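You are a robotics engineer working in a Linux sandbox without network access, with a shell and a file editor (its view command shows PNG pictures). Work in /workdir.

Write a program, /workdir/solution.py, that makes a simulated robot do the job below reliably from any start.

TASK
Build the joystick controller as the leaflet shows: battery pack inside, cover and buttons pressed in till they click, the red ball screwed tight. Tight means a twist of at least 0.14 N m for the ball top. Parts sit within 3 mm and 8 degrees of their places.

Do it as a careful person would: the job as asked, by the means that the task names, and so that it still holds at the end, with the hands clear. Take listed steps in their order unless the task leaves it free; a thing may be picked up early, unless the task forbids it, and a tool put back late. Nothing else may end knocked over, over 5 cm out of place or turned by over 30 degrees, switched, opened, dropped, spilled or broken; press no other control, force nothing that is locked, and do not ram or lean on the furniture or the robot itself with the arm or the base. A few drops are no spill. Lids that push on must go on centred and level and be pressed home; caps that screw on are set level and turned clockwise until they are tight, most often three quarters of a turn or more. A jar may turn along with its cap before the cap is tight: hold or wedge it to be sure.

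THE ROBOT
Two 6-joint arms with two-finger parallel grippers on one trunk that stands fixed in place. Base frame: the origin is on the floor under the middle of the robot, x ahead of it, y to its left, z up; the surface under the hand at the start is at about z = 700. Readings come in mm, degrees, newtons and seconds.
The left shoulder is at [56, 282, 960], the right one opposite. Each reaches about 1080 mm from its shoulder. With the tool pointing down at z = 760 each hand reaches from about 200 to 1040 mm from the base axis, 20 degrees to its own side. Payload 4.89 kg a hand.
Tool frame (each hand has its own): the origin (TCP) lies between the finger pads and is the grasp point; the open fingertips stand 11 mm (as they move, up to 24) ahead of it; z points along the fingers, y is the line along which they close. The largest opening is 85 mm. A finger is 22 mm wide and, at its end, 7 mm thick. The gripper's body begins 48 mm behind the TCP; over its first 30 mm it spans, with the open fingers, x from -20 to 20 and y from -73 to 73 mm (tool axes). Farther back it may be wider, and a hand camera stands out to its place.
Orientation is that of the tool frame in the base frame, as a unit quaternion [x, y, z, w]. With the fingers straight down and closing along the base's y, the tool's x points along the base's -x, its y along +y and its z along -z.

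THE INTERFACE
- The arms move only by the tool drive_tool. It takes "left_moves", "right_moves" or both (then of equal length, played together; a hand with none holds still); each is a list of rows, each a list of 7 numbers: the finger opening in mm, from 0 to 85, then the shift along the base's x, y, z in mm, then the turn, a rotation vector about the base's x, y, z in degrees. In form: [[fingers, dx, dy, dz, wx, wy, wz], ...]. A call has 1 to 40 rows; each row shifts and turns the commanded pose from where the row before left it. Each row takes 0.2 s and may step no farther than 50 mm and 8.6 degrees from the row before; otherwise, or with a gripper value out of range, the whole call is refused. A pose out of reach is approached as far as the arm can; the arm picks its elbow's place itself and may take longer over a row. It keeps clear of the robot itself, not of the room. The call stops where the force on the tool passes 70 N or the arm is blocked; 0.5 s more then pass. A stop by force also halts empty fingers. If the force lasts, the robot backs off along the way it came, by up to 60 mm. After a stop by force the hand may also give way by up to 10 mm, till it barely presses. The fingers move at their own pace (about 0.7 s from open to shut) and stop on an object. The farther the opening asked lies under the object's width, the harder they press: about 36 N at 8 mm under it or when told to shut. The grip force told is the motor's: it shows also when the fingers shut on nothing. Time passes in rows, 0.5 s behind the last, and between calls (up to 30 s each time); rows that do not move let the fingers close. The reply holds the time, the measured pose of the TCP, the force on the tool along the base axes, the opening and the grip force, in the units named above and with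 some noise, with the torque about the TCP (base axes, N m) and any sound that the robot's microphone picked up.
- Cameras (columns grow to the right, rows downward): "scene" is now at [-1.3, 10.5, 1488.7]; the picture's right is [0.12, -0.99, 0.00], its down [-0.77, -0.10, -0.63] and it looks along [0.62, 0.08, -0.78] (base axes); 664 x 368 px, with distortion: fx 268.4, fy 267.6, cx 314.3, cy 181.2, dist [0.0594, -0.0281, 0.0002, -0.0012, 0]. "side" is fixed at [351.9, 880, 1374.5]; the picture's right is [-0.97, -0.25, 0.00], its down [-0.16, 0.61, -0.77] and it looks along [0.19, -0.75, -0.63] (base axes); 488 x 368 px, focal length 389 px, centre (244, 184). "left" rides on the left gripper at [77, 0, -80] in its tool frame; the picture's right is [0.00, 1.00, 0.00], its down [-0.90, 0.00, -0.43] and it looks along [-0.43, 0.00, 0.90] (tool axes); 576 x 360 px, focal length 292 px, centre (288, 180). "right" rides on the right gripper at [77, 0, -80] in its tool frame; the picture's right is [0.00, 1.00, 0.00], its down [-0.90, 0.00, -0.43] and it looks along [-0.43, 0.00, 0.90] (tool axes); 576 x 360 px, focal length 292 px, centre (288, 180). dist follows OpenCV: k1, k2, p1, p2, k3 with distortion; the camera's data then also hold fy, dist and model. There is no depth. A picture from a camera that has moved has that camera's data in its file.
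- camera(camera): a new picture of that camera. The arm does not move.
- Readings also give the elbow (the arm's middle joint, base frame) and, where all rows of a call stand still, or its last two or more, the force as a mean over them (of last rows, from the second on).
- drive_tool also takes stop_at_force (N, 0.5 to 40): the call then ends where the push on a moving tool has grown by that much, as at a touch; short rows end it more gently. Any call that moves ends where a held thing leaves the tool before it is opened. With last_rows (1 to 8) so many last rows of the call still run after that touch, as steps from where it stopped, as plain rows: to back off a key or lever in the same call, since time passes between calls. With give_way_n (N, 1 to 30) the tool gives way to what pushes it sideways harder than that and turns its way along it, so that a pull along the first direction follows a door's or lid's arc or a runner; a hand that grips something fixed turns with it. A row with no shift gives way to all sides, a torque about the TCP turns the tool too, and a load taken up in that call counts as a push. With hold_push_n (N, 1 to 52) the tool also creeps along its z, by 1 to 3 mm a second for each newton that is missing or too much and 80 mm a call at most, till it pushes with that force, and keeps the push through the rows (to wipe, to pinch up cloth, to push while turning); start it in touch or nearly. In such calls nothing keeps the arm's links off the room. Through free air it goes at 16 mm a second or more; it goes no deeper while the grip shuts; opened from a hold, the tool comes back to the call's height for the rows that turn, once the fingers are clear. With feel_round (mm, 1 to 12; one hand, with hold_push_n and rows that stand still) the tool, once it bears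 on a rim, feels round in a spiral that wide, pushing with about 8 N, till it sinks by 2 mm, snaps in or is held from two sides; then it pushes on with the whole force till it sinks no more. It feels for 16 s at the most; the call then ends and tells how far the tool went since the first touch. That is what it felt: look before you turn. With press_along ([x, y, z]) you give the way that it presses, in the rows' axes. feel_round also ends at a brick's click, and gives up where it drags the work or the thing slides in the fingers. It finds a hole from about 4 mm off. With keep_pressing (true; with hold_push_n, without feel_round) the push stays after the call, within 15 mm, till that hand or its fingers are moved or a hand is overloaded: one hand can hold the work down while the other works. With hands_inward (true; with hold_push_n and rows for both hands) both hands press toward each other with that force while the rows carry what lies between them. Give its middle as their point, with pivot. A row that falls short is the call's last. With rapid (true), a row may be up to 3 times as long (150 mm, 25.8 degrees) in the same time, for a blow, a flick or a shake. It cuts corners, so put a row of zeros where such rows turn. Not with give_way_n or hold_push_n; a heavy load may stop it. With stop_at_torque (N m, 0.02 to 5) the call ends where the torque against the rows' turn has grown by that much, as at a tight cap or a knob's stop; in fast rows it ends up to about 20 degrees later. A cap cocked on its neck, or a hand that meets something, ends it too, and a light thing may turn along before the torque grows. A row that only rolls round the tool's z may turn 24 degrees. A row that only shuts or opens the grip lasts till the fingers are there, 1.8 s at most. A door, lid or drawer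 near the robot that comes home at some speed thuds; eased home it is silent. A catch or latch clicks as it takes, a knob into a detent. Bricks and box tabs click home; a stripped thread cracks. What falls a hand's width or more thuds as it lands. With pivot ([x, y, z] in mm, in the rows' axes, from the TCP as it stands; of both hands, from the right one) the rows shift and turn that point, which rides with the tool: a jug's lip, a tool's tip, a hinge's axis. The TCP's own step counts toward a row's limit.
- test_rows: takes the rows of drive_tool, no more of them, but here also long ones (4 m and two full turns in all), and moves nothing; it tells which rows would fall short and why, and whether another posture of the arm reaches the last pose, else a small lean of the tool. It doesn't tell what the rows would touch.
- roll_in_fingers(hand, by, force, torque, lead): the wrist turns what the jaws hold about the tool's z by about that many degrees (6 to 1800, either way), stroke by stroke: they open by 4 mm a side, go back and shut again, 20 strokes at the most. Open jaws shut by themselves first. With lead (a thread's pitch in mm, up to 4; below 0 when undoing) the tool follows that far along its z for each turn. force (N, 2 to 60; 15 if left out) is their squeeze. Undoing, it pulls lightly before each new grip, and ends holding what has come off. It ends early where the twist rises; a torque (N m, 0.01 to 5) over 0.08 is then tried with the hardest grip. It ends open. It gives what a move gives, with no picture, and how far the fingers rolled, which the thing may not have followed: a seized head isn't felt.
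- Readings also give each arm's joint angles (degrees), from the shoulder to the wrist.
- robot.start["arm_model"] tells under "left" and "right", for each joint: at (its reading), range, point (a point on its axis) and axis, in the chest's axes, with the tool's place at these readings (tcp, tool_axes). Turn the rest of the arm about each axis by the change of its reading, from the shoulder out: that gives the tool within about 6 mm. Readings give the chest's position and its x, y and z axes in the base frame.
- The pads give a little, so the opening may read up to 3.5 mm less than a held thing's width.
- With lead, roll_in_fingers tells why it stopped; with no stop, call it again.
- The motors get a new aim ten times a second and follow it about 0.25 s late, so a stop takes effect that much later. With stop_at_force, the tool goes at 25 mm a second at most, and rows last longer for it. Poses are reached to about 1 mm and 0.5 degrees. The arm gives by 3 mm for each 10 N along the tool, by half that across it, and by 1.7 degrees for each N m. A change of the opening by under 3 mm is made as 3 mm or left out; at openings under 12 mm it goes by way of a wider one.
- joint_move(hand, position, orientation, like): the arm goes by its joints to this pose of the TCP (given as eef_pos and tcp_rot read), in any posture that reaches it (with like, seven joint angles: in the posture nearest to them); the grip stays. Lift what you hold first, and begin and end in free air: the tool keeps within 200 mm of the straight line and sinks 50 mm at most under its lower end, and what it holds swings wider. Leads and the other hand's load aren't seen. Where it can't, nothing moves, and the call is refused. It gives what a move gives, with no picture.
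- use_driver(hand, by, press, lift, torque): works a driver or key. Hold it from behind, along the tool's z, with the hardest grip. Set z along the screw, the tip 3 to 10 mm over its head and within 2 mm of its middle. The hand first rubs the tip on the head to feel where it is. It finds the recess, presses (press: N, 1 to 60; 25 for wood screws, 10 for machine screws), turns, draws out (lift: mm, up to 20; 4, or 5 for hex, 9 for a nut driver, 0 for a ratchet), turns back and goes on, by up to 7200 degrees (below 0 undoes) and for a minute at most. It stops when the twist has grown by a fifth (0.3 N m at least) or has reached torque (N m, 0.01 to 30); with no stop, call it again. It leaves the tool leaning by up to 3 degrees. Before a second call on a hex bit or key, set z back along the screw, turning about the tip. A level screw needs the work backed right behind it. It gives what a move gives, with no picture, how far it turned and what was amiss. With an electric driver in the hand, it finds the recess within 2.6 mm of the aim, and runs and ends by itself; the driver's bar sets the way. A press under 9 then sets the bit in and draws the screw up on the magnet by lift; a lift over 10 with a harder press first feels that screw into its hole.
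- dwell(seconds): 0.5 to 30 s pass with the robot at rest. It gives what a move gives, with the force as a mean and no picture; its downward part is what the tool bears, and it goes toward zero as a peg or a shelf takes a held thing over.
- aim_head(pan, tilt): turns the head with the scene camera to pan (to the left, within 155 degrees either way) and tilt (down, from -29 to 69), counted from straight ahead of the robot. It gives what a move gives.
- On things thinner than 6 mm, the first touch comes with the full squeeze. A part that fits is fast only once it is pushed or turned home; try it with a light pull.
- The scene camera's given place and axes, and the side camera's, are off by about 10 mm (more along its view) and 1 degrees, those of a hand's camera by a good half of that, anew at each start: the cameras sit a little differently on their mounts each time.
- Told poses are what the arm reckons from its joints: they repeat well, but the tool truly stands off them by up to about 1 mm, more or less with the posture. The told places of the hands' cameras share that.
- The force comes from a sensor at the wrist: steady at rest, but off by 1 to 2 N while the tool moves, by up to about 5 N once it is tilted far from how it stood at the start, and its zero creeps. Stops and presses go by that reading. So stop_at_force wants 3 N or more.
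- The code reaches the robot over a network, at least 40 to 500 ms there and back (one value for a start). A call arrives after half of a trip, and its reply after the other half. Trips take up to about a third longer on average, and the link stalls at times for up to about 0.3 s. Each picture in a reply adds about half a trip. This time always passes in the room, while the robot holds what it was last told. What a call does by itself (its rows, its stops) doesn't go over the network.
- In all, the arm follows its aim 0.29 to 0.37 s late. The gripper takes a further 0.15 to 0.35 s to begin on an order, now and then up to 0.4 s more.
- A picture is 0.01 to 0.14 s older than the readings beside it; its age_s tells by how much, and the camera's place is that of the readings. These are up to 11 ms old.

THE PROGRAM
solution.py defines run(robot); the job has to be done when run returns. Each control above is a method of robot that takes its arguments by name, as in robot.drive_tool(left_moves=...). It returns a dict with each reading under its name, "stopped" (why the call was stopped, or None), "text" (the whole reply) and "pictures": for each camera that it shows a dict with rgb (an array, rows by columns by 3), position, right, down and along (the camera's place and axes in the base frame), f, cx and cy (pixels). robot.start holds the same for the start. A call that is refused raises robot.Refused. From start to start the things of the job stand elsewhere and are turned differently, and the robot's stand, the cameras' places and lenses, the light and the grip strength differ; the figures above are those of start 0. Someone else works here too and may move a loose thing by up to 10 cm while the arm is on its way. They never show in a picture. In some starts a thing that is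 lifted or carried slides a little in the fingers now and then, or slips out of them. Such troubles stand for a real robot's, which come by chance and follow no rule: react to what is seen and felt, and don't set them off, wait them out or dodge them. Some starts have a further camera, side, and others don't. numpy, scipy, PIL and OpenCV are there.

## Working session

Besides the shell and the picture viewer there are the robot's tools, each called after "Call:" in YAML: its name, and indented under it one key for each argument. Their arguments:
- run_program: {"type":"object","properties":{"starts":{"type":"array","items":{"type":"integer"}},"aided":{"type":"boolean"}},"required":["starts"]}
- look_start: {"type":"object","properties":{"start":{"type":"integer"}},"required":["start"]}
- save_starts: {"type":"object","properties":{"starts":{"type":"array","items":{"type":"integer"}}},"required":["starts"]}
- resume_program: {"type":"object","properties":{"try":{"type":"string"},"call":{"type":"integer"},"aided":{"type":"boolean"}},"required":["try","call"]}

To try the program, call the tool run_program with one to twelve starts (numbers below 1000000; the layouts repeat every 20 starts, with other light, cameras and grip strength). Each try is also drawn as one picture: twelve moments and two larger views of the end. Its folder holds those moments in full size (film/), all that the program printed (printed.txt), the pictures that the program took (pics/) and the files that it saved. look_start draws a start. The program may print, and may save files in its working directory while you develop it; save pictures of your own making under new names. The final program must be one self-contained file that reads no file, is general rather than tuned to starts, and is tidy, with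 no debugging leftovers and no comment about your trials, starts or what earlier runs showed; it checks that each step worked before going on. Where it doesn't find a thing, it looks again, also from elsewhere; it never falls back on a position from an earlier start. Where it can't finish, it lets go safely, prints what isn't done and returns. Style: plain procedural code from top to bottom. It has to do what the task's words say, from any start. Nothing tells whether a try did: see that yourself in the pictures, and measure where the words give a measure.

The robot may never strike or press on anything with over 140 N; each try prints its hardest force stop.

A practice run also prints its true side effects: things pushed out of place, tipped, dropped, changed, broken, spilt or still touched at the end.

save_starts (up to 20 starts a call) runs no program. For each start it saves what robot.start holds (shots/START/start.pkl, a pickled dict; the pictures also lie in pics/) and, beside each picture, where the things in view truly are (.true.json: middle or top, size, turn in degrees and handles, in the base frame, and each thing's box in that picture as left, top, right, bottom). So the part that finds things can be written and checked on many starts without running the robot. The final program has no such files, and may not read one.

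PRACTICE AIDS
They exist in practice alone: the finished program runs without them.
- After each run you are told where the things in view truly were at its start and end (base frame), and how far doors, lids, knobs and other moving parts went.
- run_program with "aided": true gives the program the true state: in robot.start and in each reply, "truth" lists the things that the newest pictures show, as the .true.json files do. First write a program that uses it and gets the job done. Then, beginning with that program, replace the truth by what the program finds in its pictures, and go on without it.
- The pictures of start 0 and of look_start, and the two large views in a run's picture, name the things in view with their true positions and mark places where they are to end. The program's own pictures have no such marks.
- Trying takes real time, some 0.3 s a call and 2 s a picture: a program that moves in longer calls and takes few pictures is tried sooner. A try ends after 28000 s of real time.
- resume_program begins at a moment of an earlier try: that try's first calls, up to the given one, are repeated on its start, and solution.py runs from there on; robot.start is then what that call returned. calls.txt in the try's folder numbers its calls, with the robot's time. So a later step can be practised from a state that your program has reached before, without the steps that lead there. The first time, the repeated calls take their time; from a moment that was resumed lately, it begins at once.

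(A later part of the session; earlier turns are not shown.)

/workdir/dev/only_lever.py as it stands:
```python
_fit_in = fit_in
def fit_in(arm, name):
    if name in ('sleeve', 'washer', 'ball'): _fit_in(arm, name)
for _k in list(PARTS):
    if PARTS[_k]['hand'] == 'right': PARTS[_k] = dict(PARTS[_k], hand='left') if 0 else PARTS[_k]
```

Call:
run_program:
  starts: [1,5]

```text
start 1: the program ran to its end; ended at 599 s after 295 calls; force stops 0; side effects: none; picture: runs/013_start1/film.png
truly, at the start (base frame, mm): battery pack middle [690.0, 275.0, 717.0], turned -90.0 degrees; lever sleeve middle [498.0, 428.0, 716.0], turned -140.0 degrees; dust washer middle [585.0, 235.0, 714.0], turned -90.0 degrees; red arcade button middle [648.0, -240.0, 721.0], turned 176.0 degrees; yellow arcade button middle [778.0, -330.0, 721.0], turned 176.0 degrees; green arcade button middle [716.0, -245.0, 721.0], turned 176.0 degrees; blue arcade button middle [710.0, -325.0, 721.0], turned 176.0 degrees; orange arcade button middle [642.0, -320.0, 721.0], turned 176.0 degrees; teal arcade button middle [580.0, -235.0, 721.0], turned 176.0 degrees; small white arcade button middle [574.0, -315.0, 721.0], turned 176.0 degrees; small pink arcade button middle [783.0, -250.0, 721.0], turned 176.0 degrees; battery cover middle [770.0, 275.0, 714.0], turned -90.0 degrees; ball top middle [637.0, 275.0, 721.0], turned -180.0 degrees; button tray middle [679.0, -282.0, 706.0], turned -94.0 degrees; lever parts tray middle [675.0, 275.0, 708.0], turned -90.0 degrees; joystick controller case middle [690.0, 0.0, 748.0], turned -90.0 degrees
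truly, at the end (base frame, mm): battery pack middle [690.0, 275.0, 717.0], turned -90.0 degrees; lever sleeve middle [664.0, 77.0, 769.0], turned -128.0 degrees; dust washer middle [664.0, 77.0, 754.0], turned -90.0 degrees; red arcade button middle [648.0, -240.0, 721.0], turned 176.0 degrees; yellow arcade button middle [778.0, -330.0, 721.0], turned 176.0 degrees; green arcade button middle [716.0, -245.0, 721.0], turned 176.0 degrees; blue arcade button middle [710.0, -325.0, 721.0], turned 176.0 degrees; orange arcade button middle [642.0, -320.0, 721.0], turned 176.0 degrees; teal arcade button middle [580.0, -235.0, 721.0], turned 176.0 degrees; small white arcade button middle [574.0, -315.0, 721.0], turned 176.0 degrees; small pink arcade button middle [783.0, -250.0, 721.0], turned 176.0 degrees; battery cover middle [770.0, 275.0, 714.0], turned -90.0 degrees; ball top middle [664.0, 78.0, 802.0], turned 112.0 degrees; button tray middle [679.0, -282.0, 706.0], turned -94.0 degrees; lever parts tray middle [675.0, 275.0, 708.0], turned -90.0 degrees
The controller is built.
cpu 6 s, pictures 29

start 5: the program ran to its end; ended at 781 s after 419 calls; force stops 0; side effects: none; picture: runs/013_start5/film.png
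truly, at the start (base frame, mm): battery pack middle [590.0, 275.0, 717.0], turned -90.0 degrees; lever sleeve middle [485.0, 315.0, 721.0], turned -90.0 degrees; dust washer middle [485.0, 235.0, 714.0], turned -90.0 degrees; red arcade button middle [541.0, -235.0, 721.0], turned -180.0 degrees; yellow arcade button middle [677.0, -315.0, 721.0], turned -180.0 degrees; green arcade button middle [609.0, -235.0, 721.0], turned 180.0 degrees; blue arcade button middle [609.0, -315.0, 721.0], turned 180.0 degrees; orange arcade button middle [541.0, -315.0, 721.0], turned -180.0 degrees; teal arcade button middle [473.0, -235.0, 721.0], turned -180.0 degrees; small white arcade button middle [473.0, -315.0, 721.0], turned 180.0 degrees; small pink arcade button middle [677.0, -235.0, 721.0], turned 180.0 degrees; battery cover middle [670.0, 275.0, 714.0], turned -90.0 degrees; ball top middle [537.0, 275.0, 721.0], turned -180.0 degrees; lever parts tray middle [575.0, 275.0, 708.0], turned -90.0 degrees; button tray middle [575.0, -275.0, 706.0], turned -90.0 degrees; joystick controller case middle [590.0, 0.0, 748.0], turned -90.0 degrees
truly, at the end (base frame, mm): battery pack middle [590.0, 275.0, 717.0], turned -90.0 degrees; lever sleeve middle [565.0, 79.0, 769.0], turned -91.0 degrees; dust washer middle [565.0, 79.0, 754.0], turned -90.0 degrees; red arcade button middle [541.0, -235.0, 721.0], turned -180.0 degrees; yellow arcade button middle [677.0, -315.0, 721.0], turned -180.0 degrees; green arcade button middle [609.0, -235.0, 721.0], turned 180.0 degrees; blue arcade button middle [609.0, -315.0, 721.0], turned 180.0 degrees; orange arcade button middle [541.0, -315.0, 721.0], turned -180.0 degrees; teal arcade button middle [473.0, -235.0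, 721.0], turned -180.0 degrees; small white arcade button middle [473.0, -315.0, 721.0], turned 180.0 degrees; small pink arcade button middle [677.0, -235.0, 721.0], turned 180.0 degrees; battery cover middle [670.0, 275.0, 714.0], turned -90.0 degrees; ball top middle [565.0, 78.0, 802.0], turned 107.0 degrees; lever parts tray middle [575.0, 275.0, 708.0], turned -90.0 degrees; button tray middle [575.0, -275.0, 706.0], turned -90.0 degrees; game chip middle [760.0, 510.0, 703.0], turned 90.0 degrees
The controller is built.
cpu 5 s, pictures 29
```

```bash
cd /workdir
for s in 1 5; do L=runs/013_start$s/log.txt; awk '/> fit_in +sleeve/,0' $L | grep -E "> fit_in|survey|check_grip|< take|feel_round|< sits|heard|stop_at_force': 4|roll|twist|hold_push|< screw|< lead" | cut -c1-330 | sed 's/array//; s/  */ /g' | awk '/twist =/{printf "%s ",$4; next}{print}'; echo; done
```

```text
 > fit_in sleeve
 < survey sleeve = (0.65, P[602.6 107.4 712.1] z[1. 0.02 0. ] y1.0)
 < survey sleeve = (0.62, P[744.8 248.8 712.6] z[1. 0.01 0. ] y0.4)
 < survey sleeve = (0.88, P[496.6 425. 704.2] z[ 0. -0. 1.] y0.0)
 < survey sleeve = (0.98, P[497.2 427.8 703.5] z[-0. 0. 1.] y0.0)
 < take = P[-0.6 0. 36.8] z[-0. -0. -1.] y0.0
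 < check_grip sleeve = P[-0.6 0. 36.8] z[-0. -0. -1.] y0.0
 . drive l (4.0, ([ 0., 0., -42., 0., 0., 0.])) {'stop_at_force': 4} at [664.7, 77.9, 793.3] F [0.2, 0.2, 0.0] w 13.5 t 86.0
 < lead_in = True
 < sits = 0.34
 > fit_in washer
 < survey washer = (0.89, P[585.2 234.9 711.4] z[-0. 0. 1.] y-0.0)
 < take = P[ 1.7 0. 15.9] z[ 0. -0. -1.] y0.0
 < check_grip washer = P[ 1.7 0. 15.9] z[ 0. -0. -1.] y0.0
 . drive l (30.0, ([ 0., 0., -36., 0., 0., 0.])) {'stop_at_force': 4} at [664.8, 76.3, 801.4] F [-0.2, -0.2, 0.0] w 39.7 t 120.0
 . drive l (30.0, ([0., 0., 0., 0., 0., 0.])) {'hold_push_n': 5, 'feel_round': 2.5} at [666.7, 75.7, 775.4] F [-0.1, -0.2, 0.5] w 39.7 t 127.7 the left tool went since the first touch: [1.8, -0.5, 0.1] stopped in row 5 (left hand): it sank and bears again, or is held from two sides; the commanded pose is now the measured 
 < lead_in = True
 < sits = 0.83
 > fit_in ball
 < survey ball = (1.05, P[637.8 275. 702.2] z[-0. -0. 1.] y0.0)
 < take = P[-0.3 -0. 27.7] z[ 0. 0. -1.] y0.0
 < check_grip ball = P[-0.3 -0. 27.7] z[ 0. 0. -1.] y0.0
 . drive l (25.0, ([ 0., 0., -9., 0., 0., 0.])) {'stop_at_force': 4} at [664.2, 77.7, 821.2] F [0.4, -0.5, 0.5] w 34.8 t 162.6
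 < lead_in = True
 . drive l (25.0, ([0., 0., 0., 0., 0., 0.])) {'hold_push_n': 5} at [664.2, 77.7, 821.2] F [-1.0, 0.1, 4.6] w 34.8 t 164.1
 . roll_ l None {'hand': 'left', 'by': 720, 'force': 20, 'torque': 0.2, 'lead': 1.0} at [663.9, 77.8, 820.4] F [0.3, -0.3, 0.0] w 51.3 t 218.0 fingers rolled: 720.0 strokes: 6
 . roll_ l None {'hand': 'left', 'by': 720, 'force': 20, 'torque': 0.2, 'lead': 1.0} at [664.0, 77.8, 819.4] F [-0.2, -0.4, 0.3] w 51.3 t 271.6 fingers rolled: 720.0 strokes: 6
 . roll_ l None {'hand': 'left', 'by': 720, 'force': 20, 'torque': 0.2, 'lead': 1.0} at [664.6, 78.0, 818.0] F [-0.2, -0.3, 0.1] w 51.3 t 327.0 fingers rolled: 720.0 strokes: 6
 . roll_ l None {'hand': 'left', 'by': 720, 'force': 20, 'torque': 0.2, 'lead': 1.0} at [664.5, 78.3, 817.6] F [-0.5, -0.5, 0.1] w 51.3 t 367.1 fingers rolled: 373.0 strokes: 5 stopped: the twist at the wrist rose to the torque asked for
0.01 0.08 0.12 0.11 0.07 0.10 0.12 0.17 0.20 0.07 0.00 -0.05 0.12 0.17 0.15 0.06 -0.08  < screw_tight = False
 < sits = 0.52
 . drive l (60.0, ([0., 0., 0., 0., 0., 0.])) {'hold_push_n': 5} at [664.6, 77.8, 875.2] F [0.3, 0.1, 0.7] w 60.8 t 475.9
 . roll_ l None {'hand': 'left', 'by': 720, 'force': 20, 'torque': 0.2, 'lead': 1.0} at [664.6, 77.7, 875.2] F [0.4, 0.1, 0.7] w 0.0 t 479.1 fingers rolled: 0.0 strokes: 0 stopped: the jaws are shut, and hold nothing
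 . roll_ l None {'hand': 'left', 'by': 720, 'force': 20, 'torque': 0.2, 'lead': 1.0} at [664.6, 77.7, 875.2] F [0.5, 0.3, 0.7] w 0.0 t 481.3 fingers rolled: 0.0 strokes: 0 stopped: the jaws are shut, and hold nothing
 . roll_ l None {'hand': 'left', 'by': 720, 'force': 20, 'torque': 0.2, 'lead': 1.0} at [664.6, 77.7, 875.2] F [0.5, 0.2, 0.9] w 0.0 t 483.5 fingers rolled: 0.0 strokes: 0 stopped: the jaws are shut, and hold nothing
 . roll_ l None {'hand': 'left', 'by': 720, 'force': 20, 'torque': 0.2, 'lead': 1.0} at [664.6, 77.7, 875.2] F [0.3, 0.1, 0.6] w 0.0 t 485.7 fingers rolled: 0.0 strokes: 0 stopped: the jaws are shut, and hold nothing
 . roll_ l None {'hand': 'left', 'by': 720, 'force': 20, 'torque': 0.2, 'lead': 1.0} at [664.6, 77.7, 875.2] F [0.2, 0.0, 0.8] w 0.0 t 487.9 fingers rolled: 0.0 strokes: 0 stopped: the jaws are shut, and hold nothing
 . roll_ l None {'hand': 'left', 'by': 720, 'force': 20, 'torque': 0.2, 'lead': 1.0} at [664.6, 77.7, 875.2] F [0.5, 0.0, 0.5] w 0.0 t 490.2 fingers rolled: 0.0 strokes: 0 stopped: the jaws are shut, and hold nothing
 . roll_ l None {'hand': 'left', 'by': 720, 'force': 20, 'torque': 0.2, 'lead': 1.0} at [664.6, 77.7, 875.2] F [0.2, -0.1, 0.8] w 0.0 t 492.4 fingers rolled: 0.0 strokes: 0 stopped: the jaws are shut, and hold nothing
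 . roll_ l None {'hand': 'left', 'by': 720, 'force': 20, 'torque': 0.2, 'lead': 1.0} at [664.6, 77.7, 875.2] F [0.2, 0.2, 0.6] w 0.0 t 494.6 fingers rolled: 0.0 strokes: 0 stopped: the jaws are shut, and hold nothing
0.03 0.15 0.01 0.19 0.20 0.11 0.05 0.05 0.12 0.17 0.16 0.02 -0.05 0.13 0.12 0.28  < screw_tight = True
 < sits = 0.48

 > fit_in sleeve
 < survey sleeve = (0.75, P[484.8 316.9 705.5] z[-0. 0. 1.] y0.0)
 < survey sleeve = (0.94, P[484. 315.4 706.1] z[0. 0. 1.] y-0.0)
 < take = P[-0. -0. 38.1] z[ 0. 0. -1.] y0.0
 < check_grip sleeve = P[-0. -0. 38.1] z[ 0. 0. -1.] y0.0
 . drive l (4.0, ([ 0., 0., -42., 0., 0., 0.])) {'stop_at_force': 4} at [564.3, 78.4, 796.1] F [0.0, -0.1, 0.5] w 14.0 t 82.3
 < lead_in = True
 < sits = 0.27
 > fit_in washer
 < survey washer = (0.99, P[484.9 235.6 710.9] z[-0. 0. 1.] y-0.0)
 < take = P[-1.5 0. 16.1] z[ 0. -0. -1.] y-180.0
 < check_grip washer = P[-1.5 0. 16.1] z[ 0. -0. -1.] y-180.0
 . drive l (30.0, ([ 0., 0., -36., 0., 0., 0.])) {'stop_at_force': 4} at [565.0, 80.4, 802.7] F [-0.4, -0.2, 1.2] w 40.0 t 118.1
 . drive l (30.0, ([0., 0., 0., 0., 0., 0.])) {'hold_push_n': 5, 'feel_round': 2.5} at [564.4, 80.0, 775.4] F [-0.3, 0.5, 0.6] w 40.0 t 123.8 the left tool went since the first touch: [-0.7, -0.2, -27.1] stopped in row 5 (left hand): it sank and bears again, or is held from two sides; the commanded pose is now the measure
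 < lead_in = True
 < sits = -0.25
 > fit_in ball
 < survey ball = (0.99, P[537.1 276.4 702.2] z[-0. -0. 1.] y0.0)
 < take = P[ 1.3 0. 28.2] z[-0. -0. -1.] y0.0
 < check_grip ball = P[ 1.3 0. 28.2] z[-0. -0. -1.] y0.0
 . drive l (25.0, ([ 0., 0., -9., 0., 0., 0.])) {'stop_at_force': 4} at [566.0, 78.8, 821.5] F [0.3, 0.1, -2.6] w 34.8 t 156.5
 < lead_in = True
 . drive l (25.0, ([0., 0., 0., 0., 0., 0.])) {'hold_push_n': 5} at [566.0, 78.8, 821.5] F [-1.6, 1.1, 4.3] w 34.8 t 158.1
 . roll_ l None {'hand': 'left', 'by': 720, 'force': 20, 'torque': 0.2, 'lead': 1.0} at [565.3, 78.5, 819.7] F [0.5, 0.3, -0.3] w 51.1 t 212.4 fingers rolled: 720.0 strokes: 6
 . roll_ l None {'hand': 'left', 'by': 720, 'force': 20, 'torque': 0.2, 'lead': 1.0} at [564.3, 78.7, 818.6] F [0.3, 0.5, 0.2] w 51.1 t 266.9 fingers rolled: 720.0 strokes: 6
 . roll_ l None {'hand': 'left', 'by': 720, 'force': 20, 'torque': 0.2, 'lead': 1.0} at [564.2, 78.8, 817.8] F [0.0, 0.2, 0.3] w 51.1 t 323.0 fingers rolled: 720.0 strokes: 6
 . roll_ l None {'hand': 'left', 'by': 720, 'force': 20, 'torque': 0.2, 'lead': 1.0} at [564.2, 78.7, 816.7] F [-0.3, 0.2, -0.1] w 50.8 t 362.0 fingers rolled: 378.0 strokes: 5 stopped: the twist at the wrist rose to the torque asked for
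0.01 0.07 0.13 0.09 0.10 0.06 0.14 0.16 0.14 0.08 -0.09 -0.01 0.19 0.14 0.07 0.00 -0.00  < screw_tight = False
 < sits = -0.03
 . drive l (60.0, ([0., 0., 0., 0., 0., 0.])) {'hold_push_n': 5} at [564.7, 79.2, 876.2] F [0.1, 0.2, -0.4] w 60.8 t 475.2
 . roll_ l None {'hand': 'left', 'by': 720, 'force': 20, 'torque': 0.2, 'lead': 1.0} at [564.7, 79.2, 876.2] F [-0.1, 0.1, -0.2] w 0.0 t 478.1 fingers rolled: 0.0 strokes: 0 stopped: the jaws are shut, and hold nothing
 . roll_ l None {'hand': 'left', 'by': 720, 'force': 20, 'torque': 0.2, 'lead': 1.0} at [564.7, 79.2, 876.2] F [-0.2, 0.2, -0.2] w 0.0 t 480.4 fingers rolled: 0.0 strokes: 0 stopped: the jaws are shut, and hold nothing
 . roll_ l None {'hand': 'left', 'by': 720, 'force': 20, 'torque': 0.2, 'lead': 1.0} at [564.7, 79.2, 876.2] F [0.1, 0.2, -0.3] w 0.0 t 482.7 fingers rolled: 0.0 strokes: 0 stopped: the jaws are shut, and hold nothing
 . roll_ l None {'hand': 'left', 'by': 720, 'force': 20, 'torque': 0.2, 'lead': 1.0} at [564.7, 79.2, 876.2] F [0.0, 0.2, -0.3] w 0.0 t 484.9 fingers rolled: 0.0 strokes: 0 stopped: the jaws are shut, and hold nothing
 . roll_ l None {'hand': 'left', 'by': 720, 'force': 20, 'torque': 0.2, 'lead': 1.0} at [564.7, 79.2, 876.2] F [-0.2, 0.1, -0.1] w 0.0 t 487.2 fingers rolled: 0.0 strokes: 0 stopped: the jaws are shut, and hold nothing
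 . roll_ l None {'hand': 'left', 'by': 720, 'force': 20, 'torque': 0.2, 'lead': 1.0} at [564.7, 79.2, 876.2] F [-0.1, 0.0, -0.2] w 0.0 t 489.5 fingers rolled: 0.0 strokes: 0 stopped: the jaws are shut, and hold nothing
 . roll_ l None {'hand': 'left', 'by': 720, 'force': 20, 'torque': 0.2, 'lead': 1.0} at [564.7, 79.2, 876.2] F [-0.1, 0.1, -0.2] w 0.0 t 491.8 fingers rolled: 0.0 strokes: 0 stopped: the jaws are shut, and hold nothing
 . roll_ l None {'hand': 'left', 'by': 720, 'force': 20, 'torque': 0.2, 'lead': 1.0} at [564.7, 79.2, 876.2] F [0.0, 0.2, -0.1] w 0.0 t 494.1 fingers rolled: 0.0 strokes: 0 stopped: the jaws are shut, and hold nothing
-0.01 0.08 -0.01 0.20 0.12 0.06 0.08 0.03 0.12 0.18 0.09 -0.04 -0.04 0.08 0.18 0.06 0.00  < screw_tight = False
 < sits = 0.16
 . drive l (60.0, ([0., 0., 0., 0., 0., 0.])) {'hold_push_n': 5} at [564.6, 78.2, 875.0] F [0.0, 0.3, 0.1] w 60.0 t 606.5
 . roll_ l None {'hand': 'left', 'by': 720, 'force': 20, 'torque': 0.2, 'lead': 1.0} at [564.5, 78.2, 875.0] F [0.2, 0.3, 0.3] w 0.0 t 609.3 fingers rolled: 0.0 strokes: 0 stopped: the jaws are shut, and hold nothing
 . roll_ l None {'hand': 'left', 'by': 720, 'force': 20, 'torque': 0.2, 'lead': 1.0} at [564.5, 78.2, 875.0] F [0.2, 0.2, 0.2] w 0.0 t 611.6 fingers rolled: 0.0 strokes: 0 stopped: the jaws are shut, and hold nothing
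 . roll_ l None {'hand': 'left', 'by': 720, 'force': 20, 'torque': 0.2, 'lead': 1.0} at [564.5, 78.2, 875.0] F [0.0, 0.4, 0.1] w 0.0 t 613.9 fingers rolled: 0.0 strokes: 0 stopped: the jaws are shut, and hold nothing
 . roll_ l None {'hand': 'left', 'by': 720, 'force': 20, 'torque': 0.2, 'lead': 1.0} at [564.5, 78.2, 875.0] F [0.2, 0.3, 0.0] w 0.0 t 616.1 fingers rolled: 0.0 strokes: 0 stopped: the jaws are shut, and hold nothing
 . roll_ l None {'hand': 'left', 'by': 720, 'force': 20, 'torque': 0.2, 'lead': 1.0} at [564.5, 78.2, 875.0] F [0.1, 0.3, 0.2] w 0.0 t 618.4 fingers rolled: 0.0 strokes: 0 stopped: the jaws are shut, and hold nothing
 . roll_ l None {'hand': 'left', 'by': 720, 'force': 20, 'torque': 0.2, 'lead': 1.0} at [564.5, 78.2, 875.0] F [0.1, 0.3, 0.0] w 0.0 t 620.7 fingers rolled: 0.0 strokes: 0 stopped: the jaws are shut, and hold nothing
 . roll_ l None {'hand': 'left', 'by': 720, 'force': 20, 'torque': 0.2, 'lead': 1.0} at [564.5, 78.2, 875.0] F [0.1, 0.0, 0.0] w 0.0 t 623.0 fingers rolled: 0.0 strokes: 0 stopped: the jaws are shut, and hold nothing
 . roll_ l None {'hand': 'left', 'by': 720, 'force': 20, 'torque': 0.2, 'lead': 1.0} at [564.5, 78.2, 875.0] F [0.0, 0.3, 0.0] w 0.0 t 625.2 fingers rolled: 0.0 strokes: 0 stopped: the jaws are shut, and hold nothing
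-0.01 0.21 0.06 0.02 0.07 0.21 0.16 0.05 -0.10 0.17 0.19 0.07 -0.03 -0.01 0.15 0.19 0.05  < screw_tight = False
 < sits = 0.25
 . drive l (60.0, ([0., 0., 0., 0., 0., 0.])) {'hold_push_n': 5} at [563.6, 78.8, 875.0] F [0.1, -0.1, 0.0] w 60.0 t 737.0
 . roll_ l None {'hand': 'left', 'by': 720, 'force': 20, 'torque': 0.2, 'lead': 1.0} at [563.6, 78.8, 875.2] F [0.0, 0.2, -0.1] w 0.0 t 740.5 fingers rolled: 0.0 strokes: 0 stopped: the jaws are shut, and hold nothing
 . roll_ l None {'hand': 'left', 'by': 720, 'force': 20, 'torque': 0.2, 'lead': 1.0} at [563.6, 78.8, 875.2] F [0.0, 0.0, -0.1] w 0.0 t 742.7 fingers rolled: 0.0 strokes: 0 stopped: the jaws are shut, and hold nothing
 . roll_ l None {'hand': 'left', 'by': 720, 'force': 20, 'torque': 0.2, 'lead': 1.0} at [563.6, 78.8, 875.2] F [0.0, -0.1, -0.1] w 0.0 t 745.0 fingers rolled: 0.0 strokes: 0 stopped: the jaws are shut, and hold nothing
 . roll_ l None {'hand': 'left', 'by': 720, 'force': 20, 'torque': 0.2, 'lead': 1.0} at [563.6, 78.8, 875.1] F [-0.2, -0.1, -0.2] w 0.0 t 747.3 fingers rolled: 0.0 strokes: 0 stopped: the jaws are shut, and hold nothing
 . roll_ l None {'hand': 'left', 'by': 720, 'force': 20, 'torque': 0.2, 'lead': 1.0} at [563.6, 78.8, 875.1] F [0.0, 0.0, -0.1] w 0.0 t 749.5 fingers rolled: 0.0 strokes: 0 stopped: the jaws are shut, and hold nothing
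 . roll_ l None {'hand': 'left', 'by': 720, 'force': 20, 'torque': 0.2, 'lead': 1.0} at [563.6, 78.8, 875.1] F [0.0, -0.1, -0.1] w 0.0 t 751.8 fingers rolled: 0.0 strokes: 0 stopped: the jaws are shut, and hold nothing
 . roll_ l None {'hand': 'left', 'by': 720, 'force': 20, 'torque': 0.2, 'lead': 1.0} at [563.6, 78.8, 875.2] F [-0.1, 0.1, -0.2] w 0.0 t 754.1 fingers rolled: 0.0 strokes: 0 stopped: the jaws are shut, and hold nothing
 . roll_ l None {'hand': 'left', 'by': 720, 'force': 20, 'torque': 0.2, 'lead': 1.0} at [563.6, 78.8, 875.1] F [-0.3, 0.0, -0.2] w 0.0 t 756.3 fingers rolled: 0.0 strokes: 0 stopped: the jaws are shut, and hold nothing
-0.00 0.24  < screw_tight = True
 < sits = 0.09
```

```bash
cd /workdir && wc -l src/*.py && cat dev/build.sh dev/hook.py dev/only_lever.py
```

```text
   82 src/1_model.py
  215 src/2_geometry.py
  131 src/3_case.py
  190 src/4_parts.py
  195 src/5_motion.py
  450 src/6_steps.py
 1263 total
#!/bin/bash
cd /workdir; cat src/*.py "$@" > solution.py; python3 -m py_compile solution.py && python3 -m pyflakes solution.py 2>/dev/null; wc -l solution.py


# ---- dev instrumentation
import time as _time, pickle as _pickle, traceback as _tb
np.set_printoptions(suppress=True, precision=2, linewidth=200)
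_S = {'n': 0, 'depth': 0}
def _log(*a):
    with open('log.txt', 'a') as f: print(' ' * _S['depth'], *a, file=f)
def _fmt(x):
    if isinstance(x, np.ndarray) and x.shape == (4, 4): return 'P%s z%s y%.1f' % (x[:3, 3].round(1), x[:3, 2].round(2), heading(x[:3, 1]) - 90)
    if isinstance(x, np.ndarray): return str(x) if x.size < 5 else 'arr'
    if isinstance(x, dict): return '' if 'robot' in x else 'view%s' % x.get('n', '') if 'rgb' in x else 'dict'
    if isinstance(x, (tuple, list)): return '(' + ', '.join(_fmt(i) for i in x[:4]) + ')'
    if isinstance(x, (float, np.floating)): return '%.2f' % x
    return str(x)
def _wrap(name, quiet=False):
    f = globals()[name]
    def g(*a, **k):
        if not quiet: _log('>', name, *[_fmt(x) for x in a if not isinstance(x, list)]); _S['depth'] += 1
        try: r = f(*a, **k)
        finally: _S['depth'] -= not quiet
        _log('<', name, *([_fmt(x) for x in a if isinstance(x, str)] if quiet else []), '=', _fmt(r)); return r
    globals()[name] = g
for _n in 'calibrate find_part take carry put_down turn_over lead_in press_home sits screw_tight fit_in refind_case lose scan_for_case'.split(): _wrap(_n)
for _n in 'survey choose_grip refit check_grip track_case twist'.split(): _wrap(_n, True)
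_fit_case = fit_case
def fit_case(*a, **k):
    r = _fit_case(*a, **k); _log('  case', _fmt(r[0]), 'share %.2f' % r[2]); return r
_command = command
def command(arm, control, **k):
    r = _command(arm, control, **k); h = arm['hand']
    extra = [l for l in r['text'].split('\n') if not l.startswith(('t:', 'left_', 'right_', 'chest', 'head pan', 'left joints', 'right joints')) and 'changed by as much' not in l]
    rows = k.get(h + '_moves')
    if control != 'dwell': _log('.', control[:5], h[0], rows and (rows[0][0], np.sum(rows, 0)[1:].round(1)), {a: b for a, b in k.items() if 'moves' not in a} or '', 'at', r[h + '_eef_pos'], 'F', r[h + '_wrist_force'], 'w', r[h + '_width'], 't', r['t'], *extra)
    return r
_picture = picture
def picture(arm):
    v = _picture(arm); _S['n'] += 1; v['n'] = _S['n']
    w = arm['work']
    _pickle.dump(dict(jpg=cv2.imencode('.png', np.clip(v['rgb'], 0, 255).round().astype(np.uint8))[1], view={a: b for a, b in v.items() if a != 'rgb'}, work=w, panel=arm['panel'], mount=arm['mount']), open('v%03d.pkl' % _S['n'], 'wb'))
    _log('picture', _S['n']); return v
_run = run
def run(robot):
    t = _time.process_time()
    try: _run(robot)
    except Exception: _log(_tb.format_exc()); print(_tb.format_exc()[-700:])
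    print('cpu %.0f s, pictures %d' % (_time.process_time() - t, _S['n']))
_fit_in = fit_in
def fit_in(arm, name):
    if name in ('sleeve', 'washer', 'ball'): _fit_in(arm, name)
for _k in list(PARTS):
    if PARTS[_k]['hand'] == 'right': PARTS[_k] = dict(PARTS[_k], hand='left') if 0 else PARTS[_k]
```

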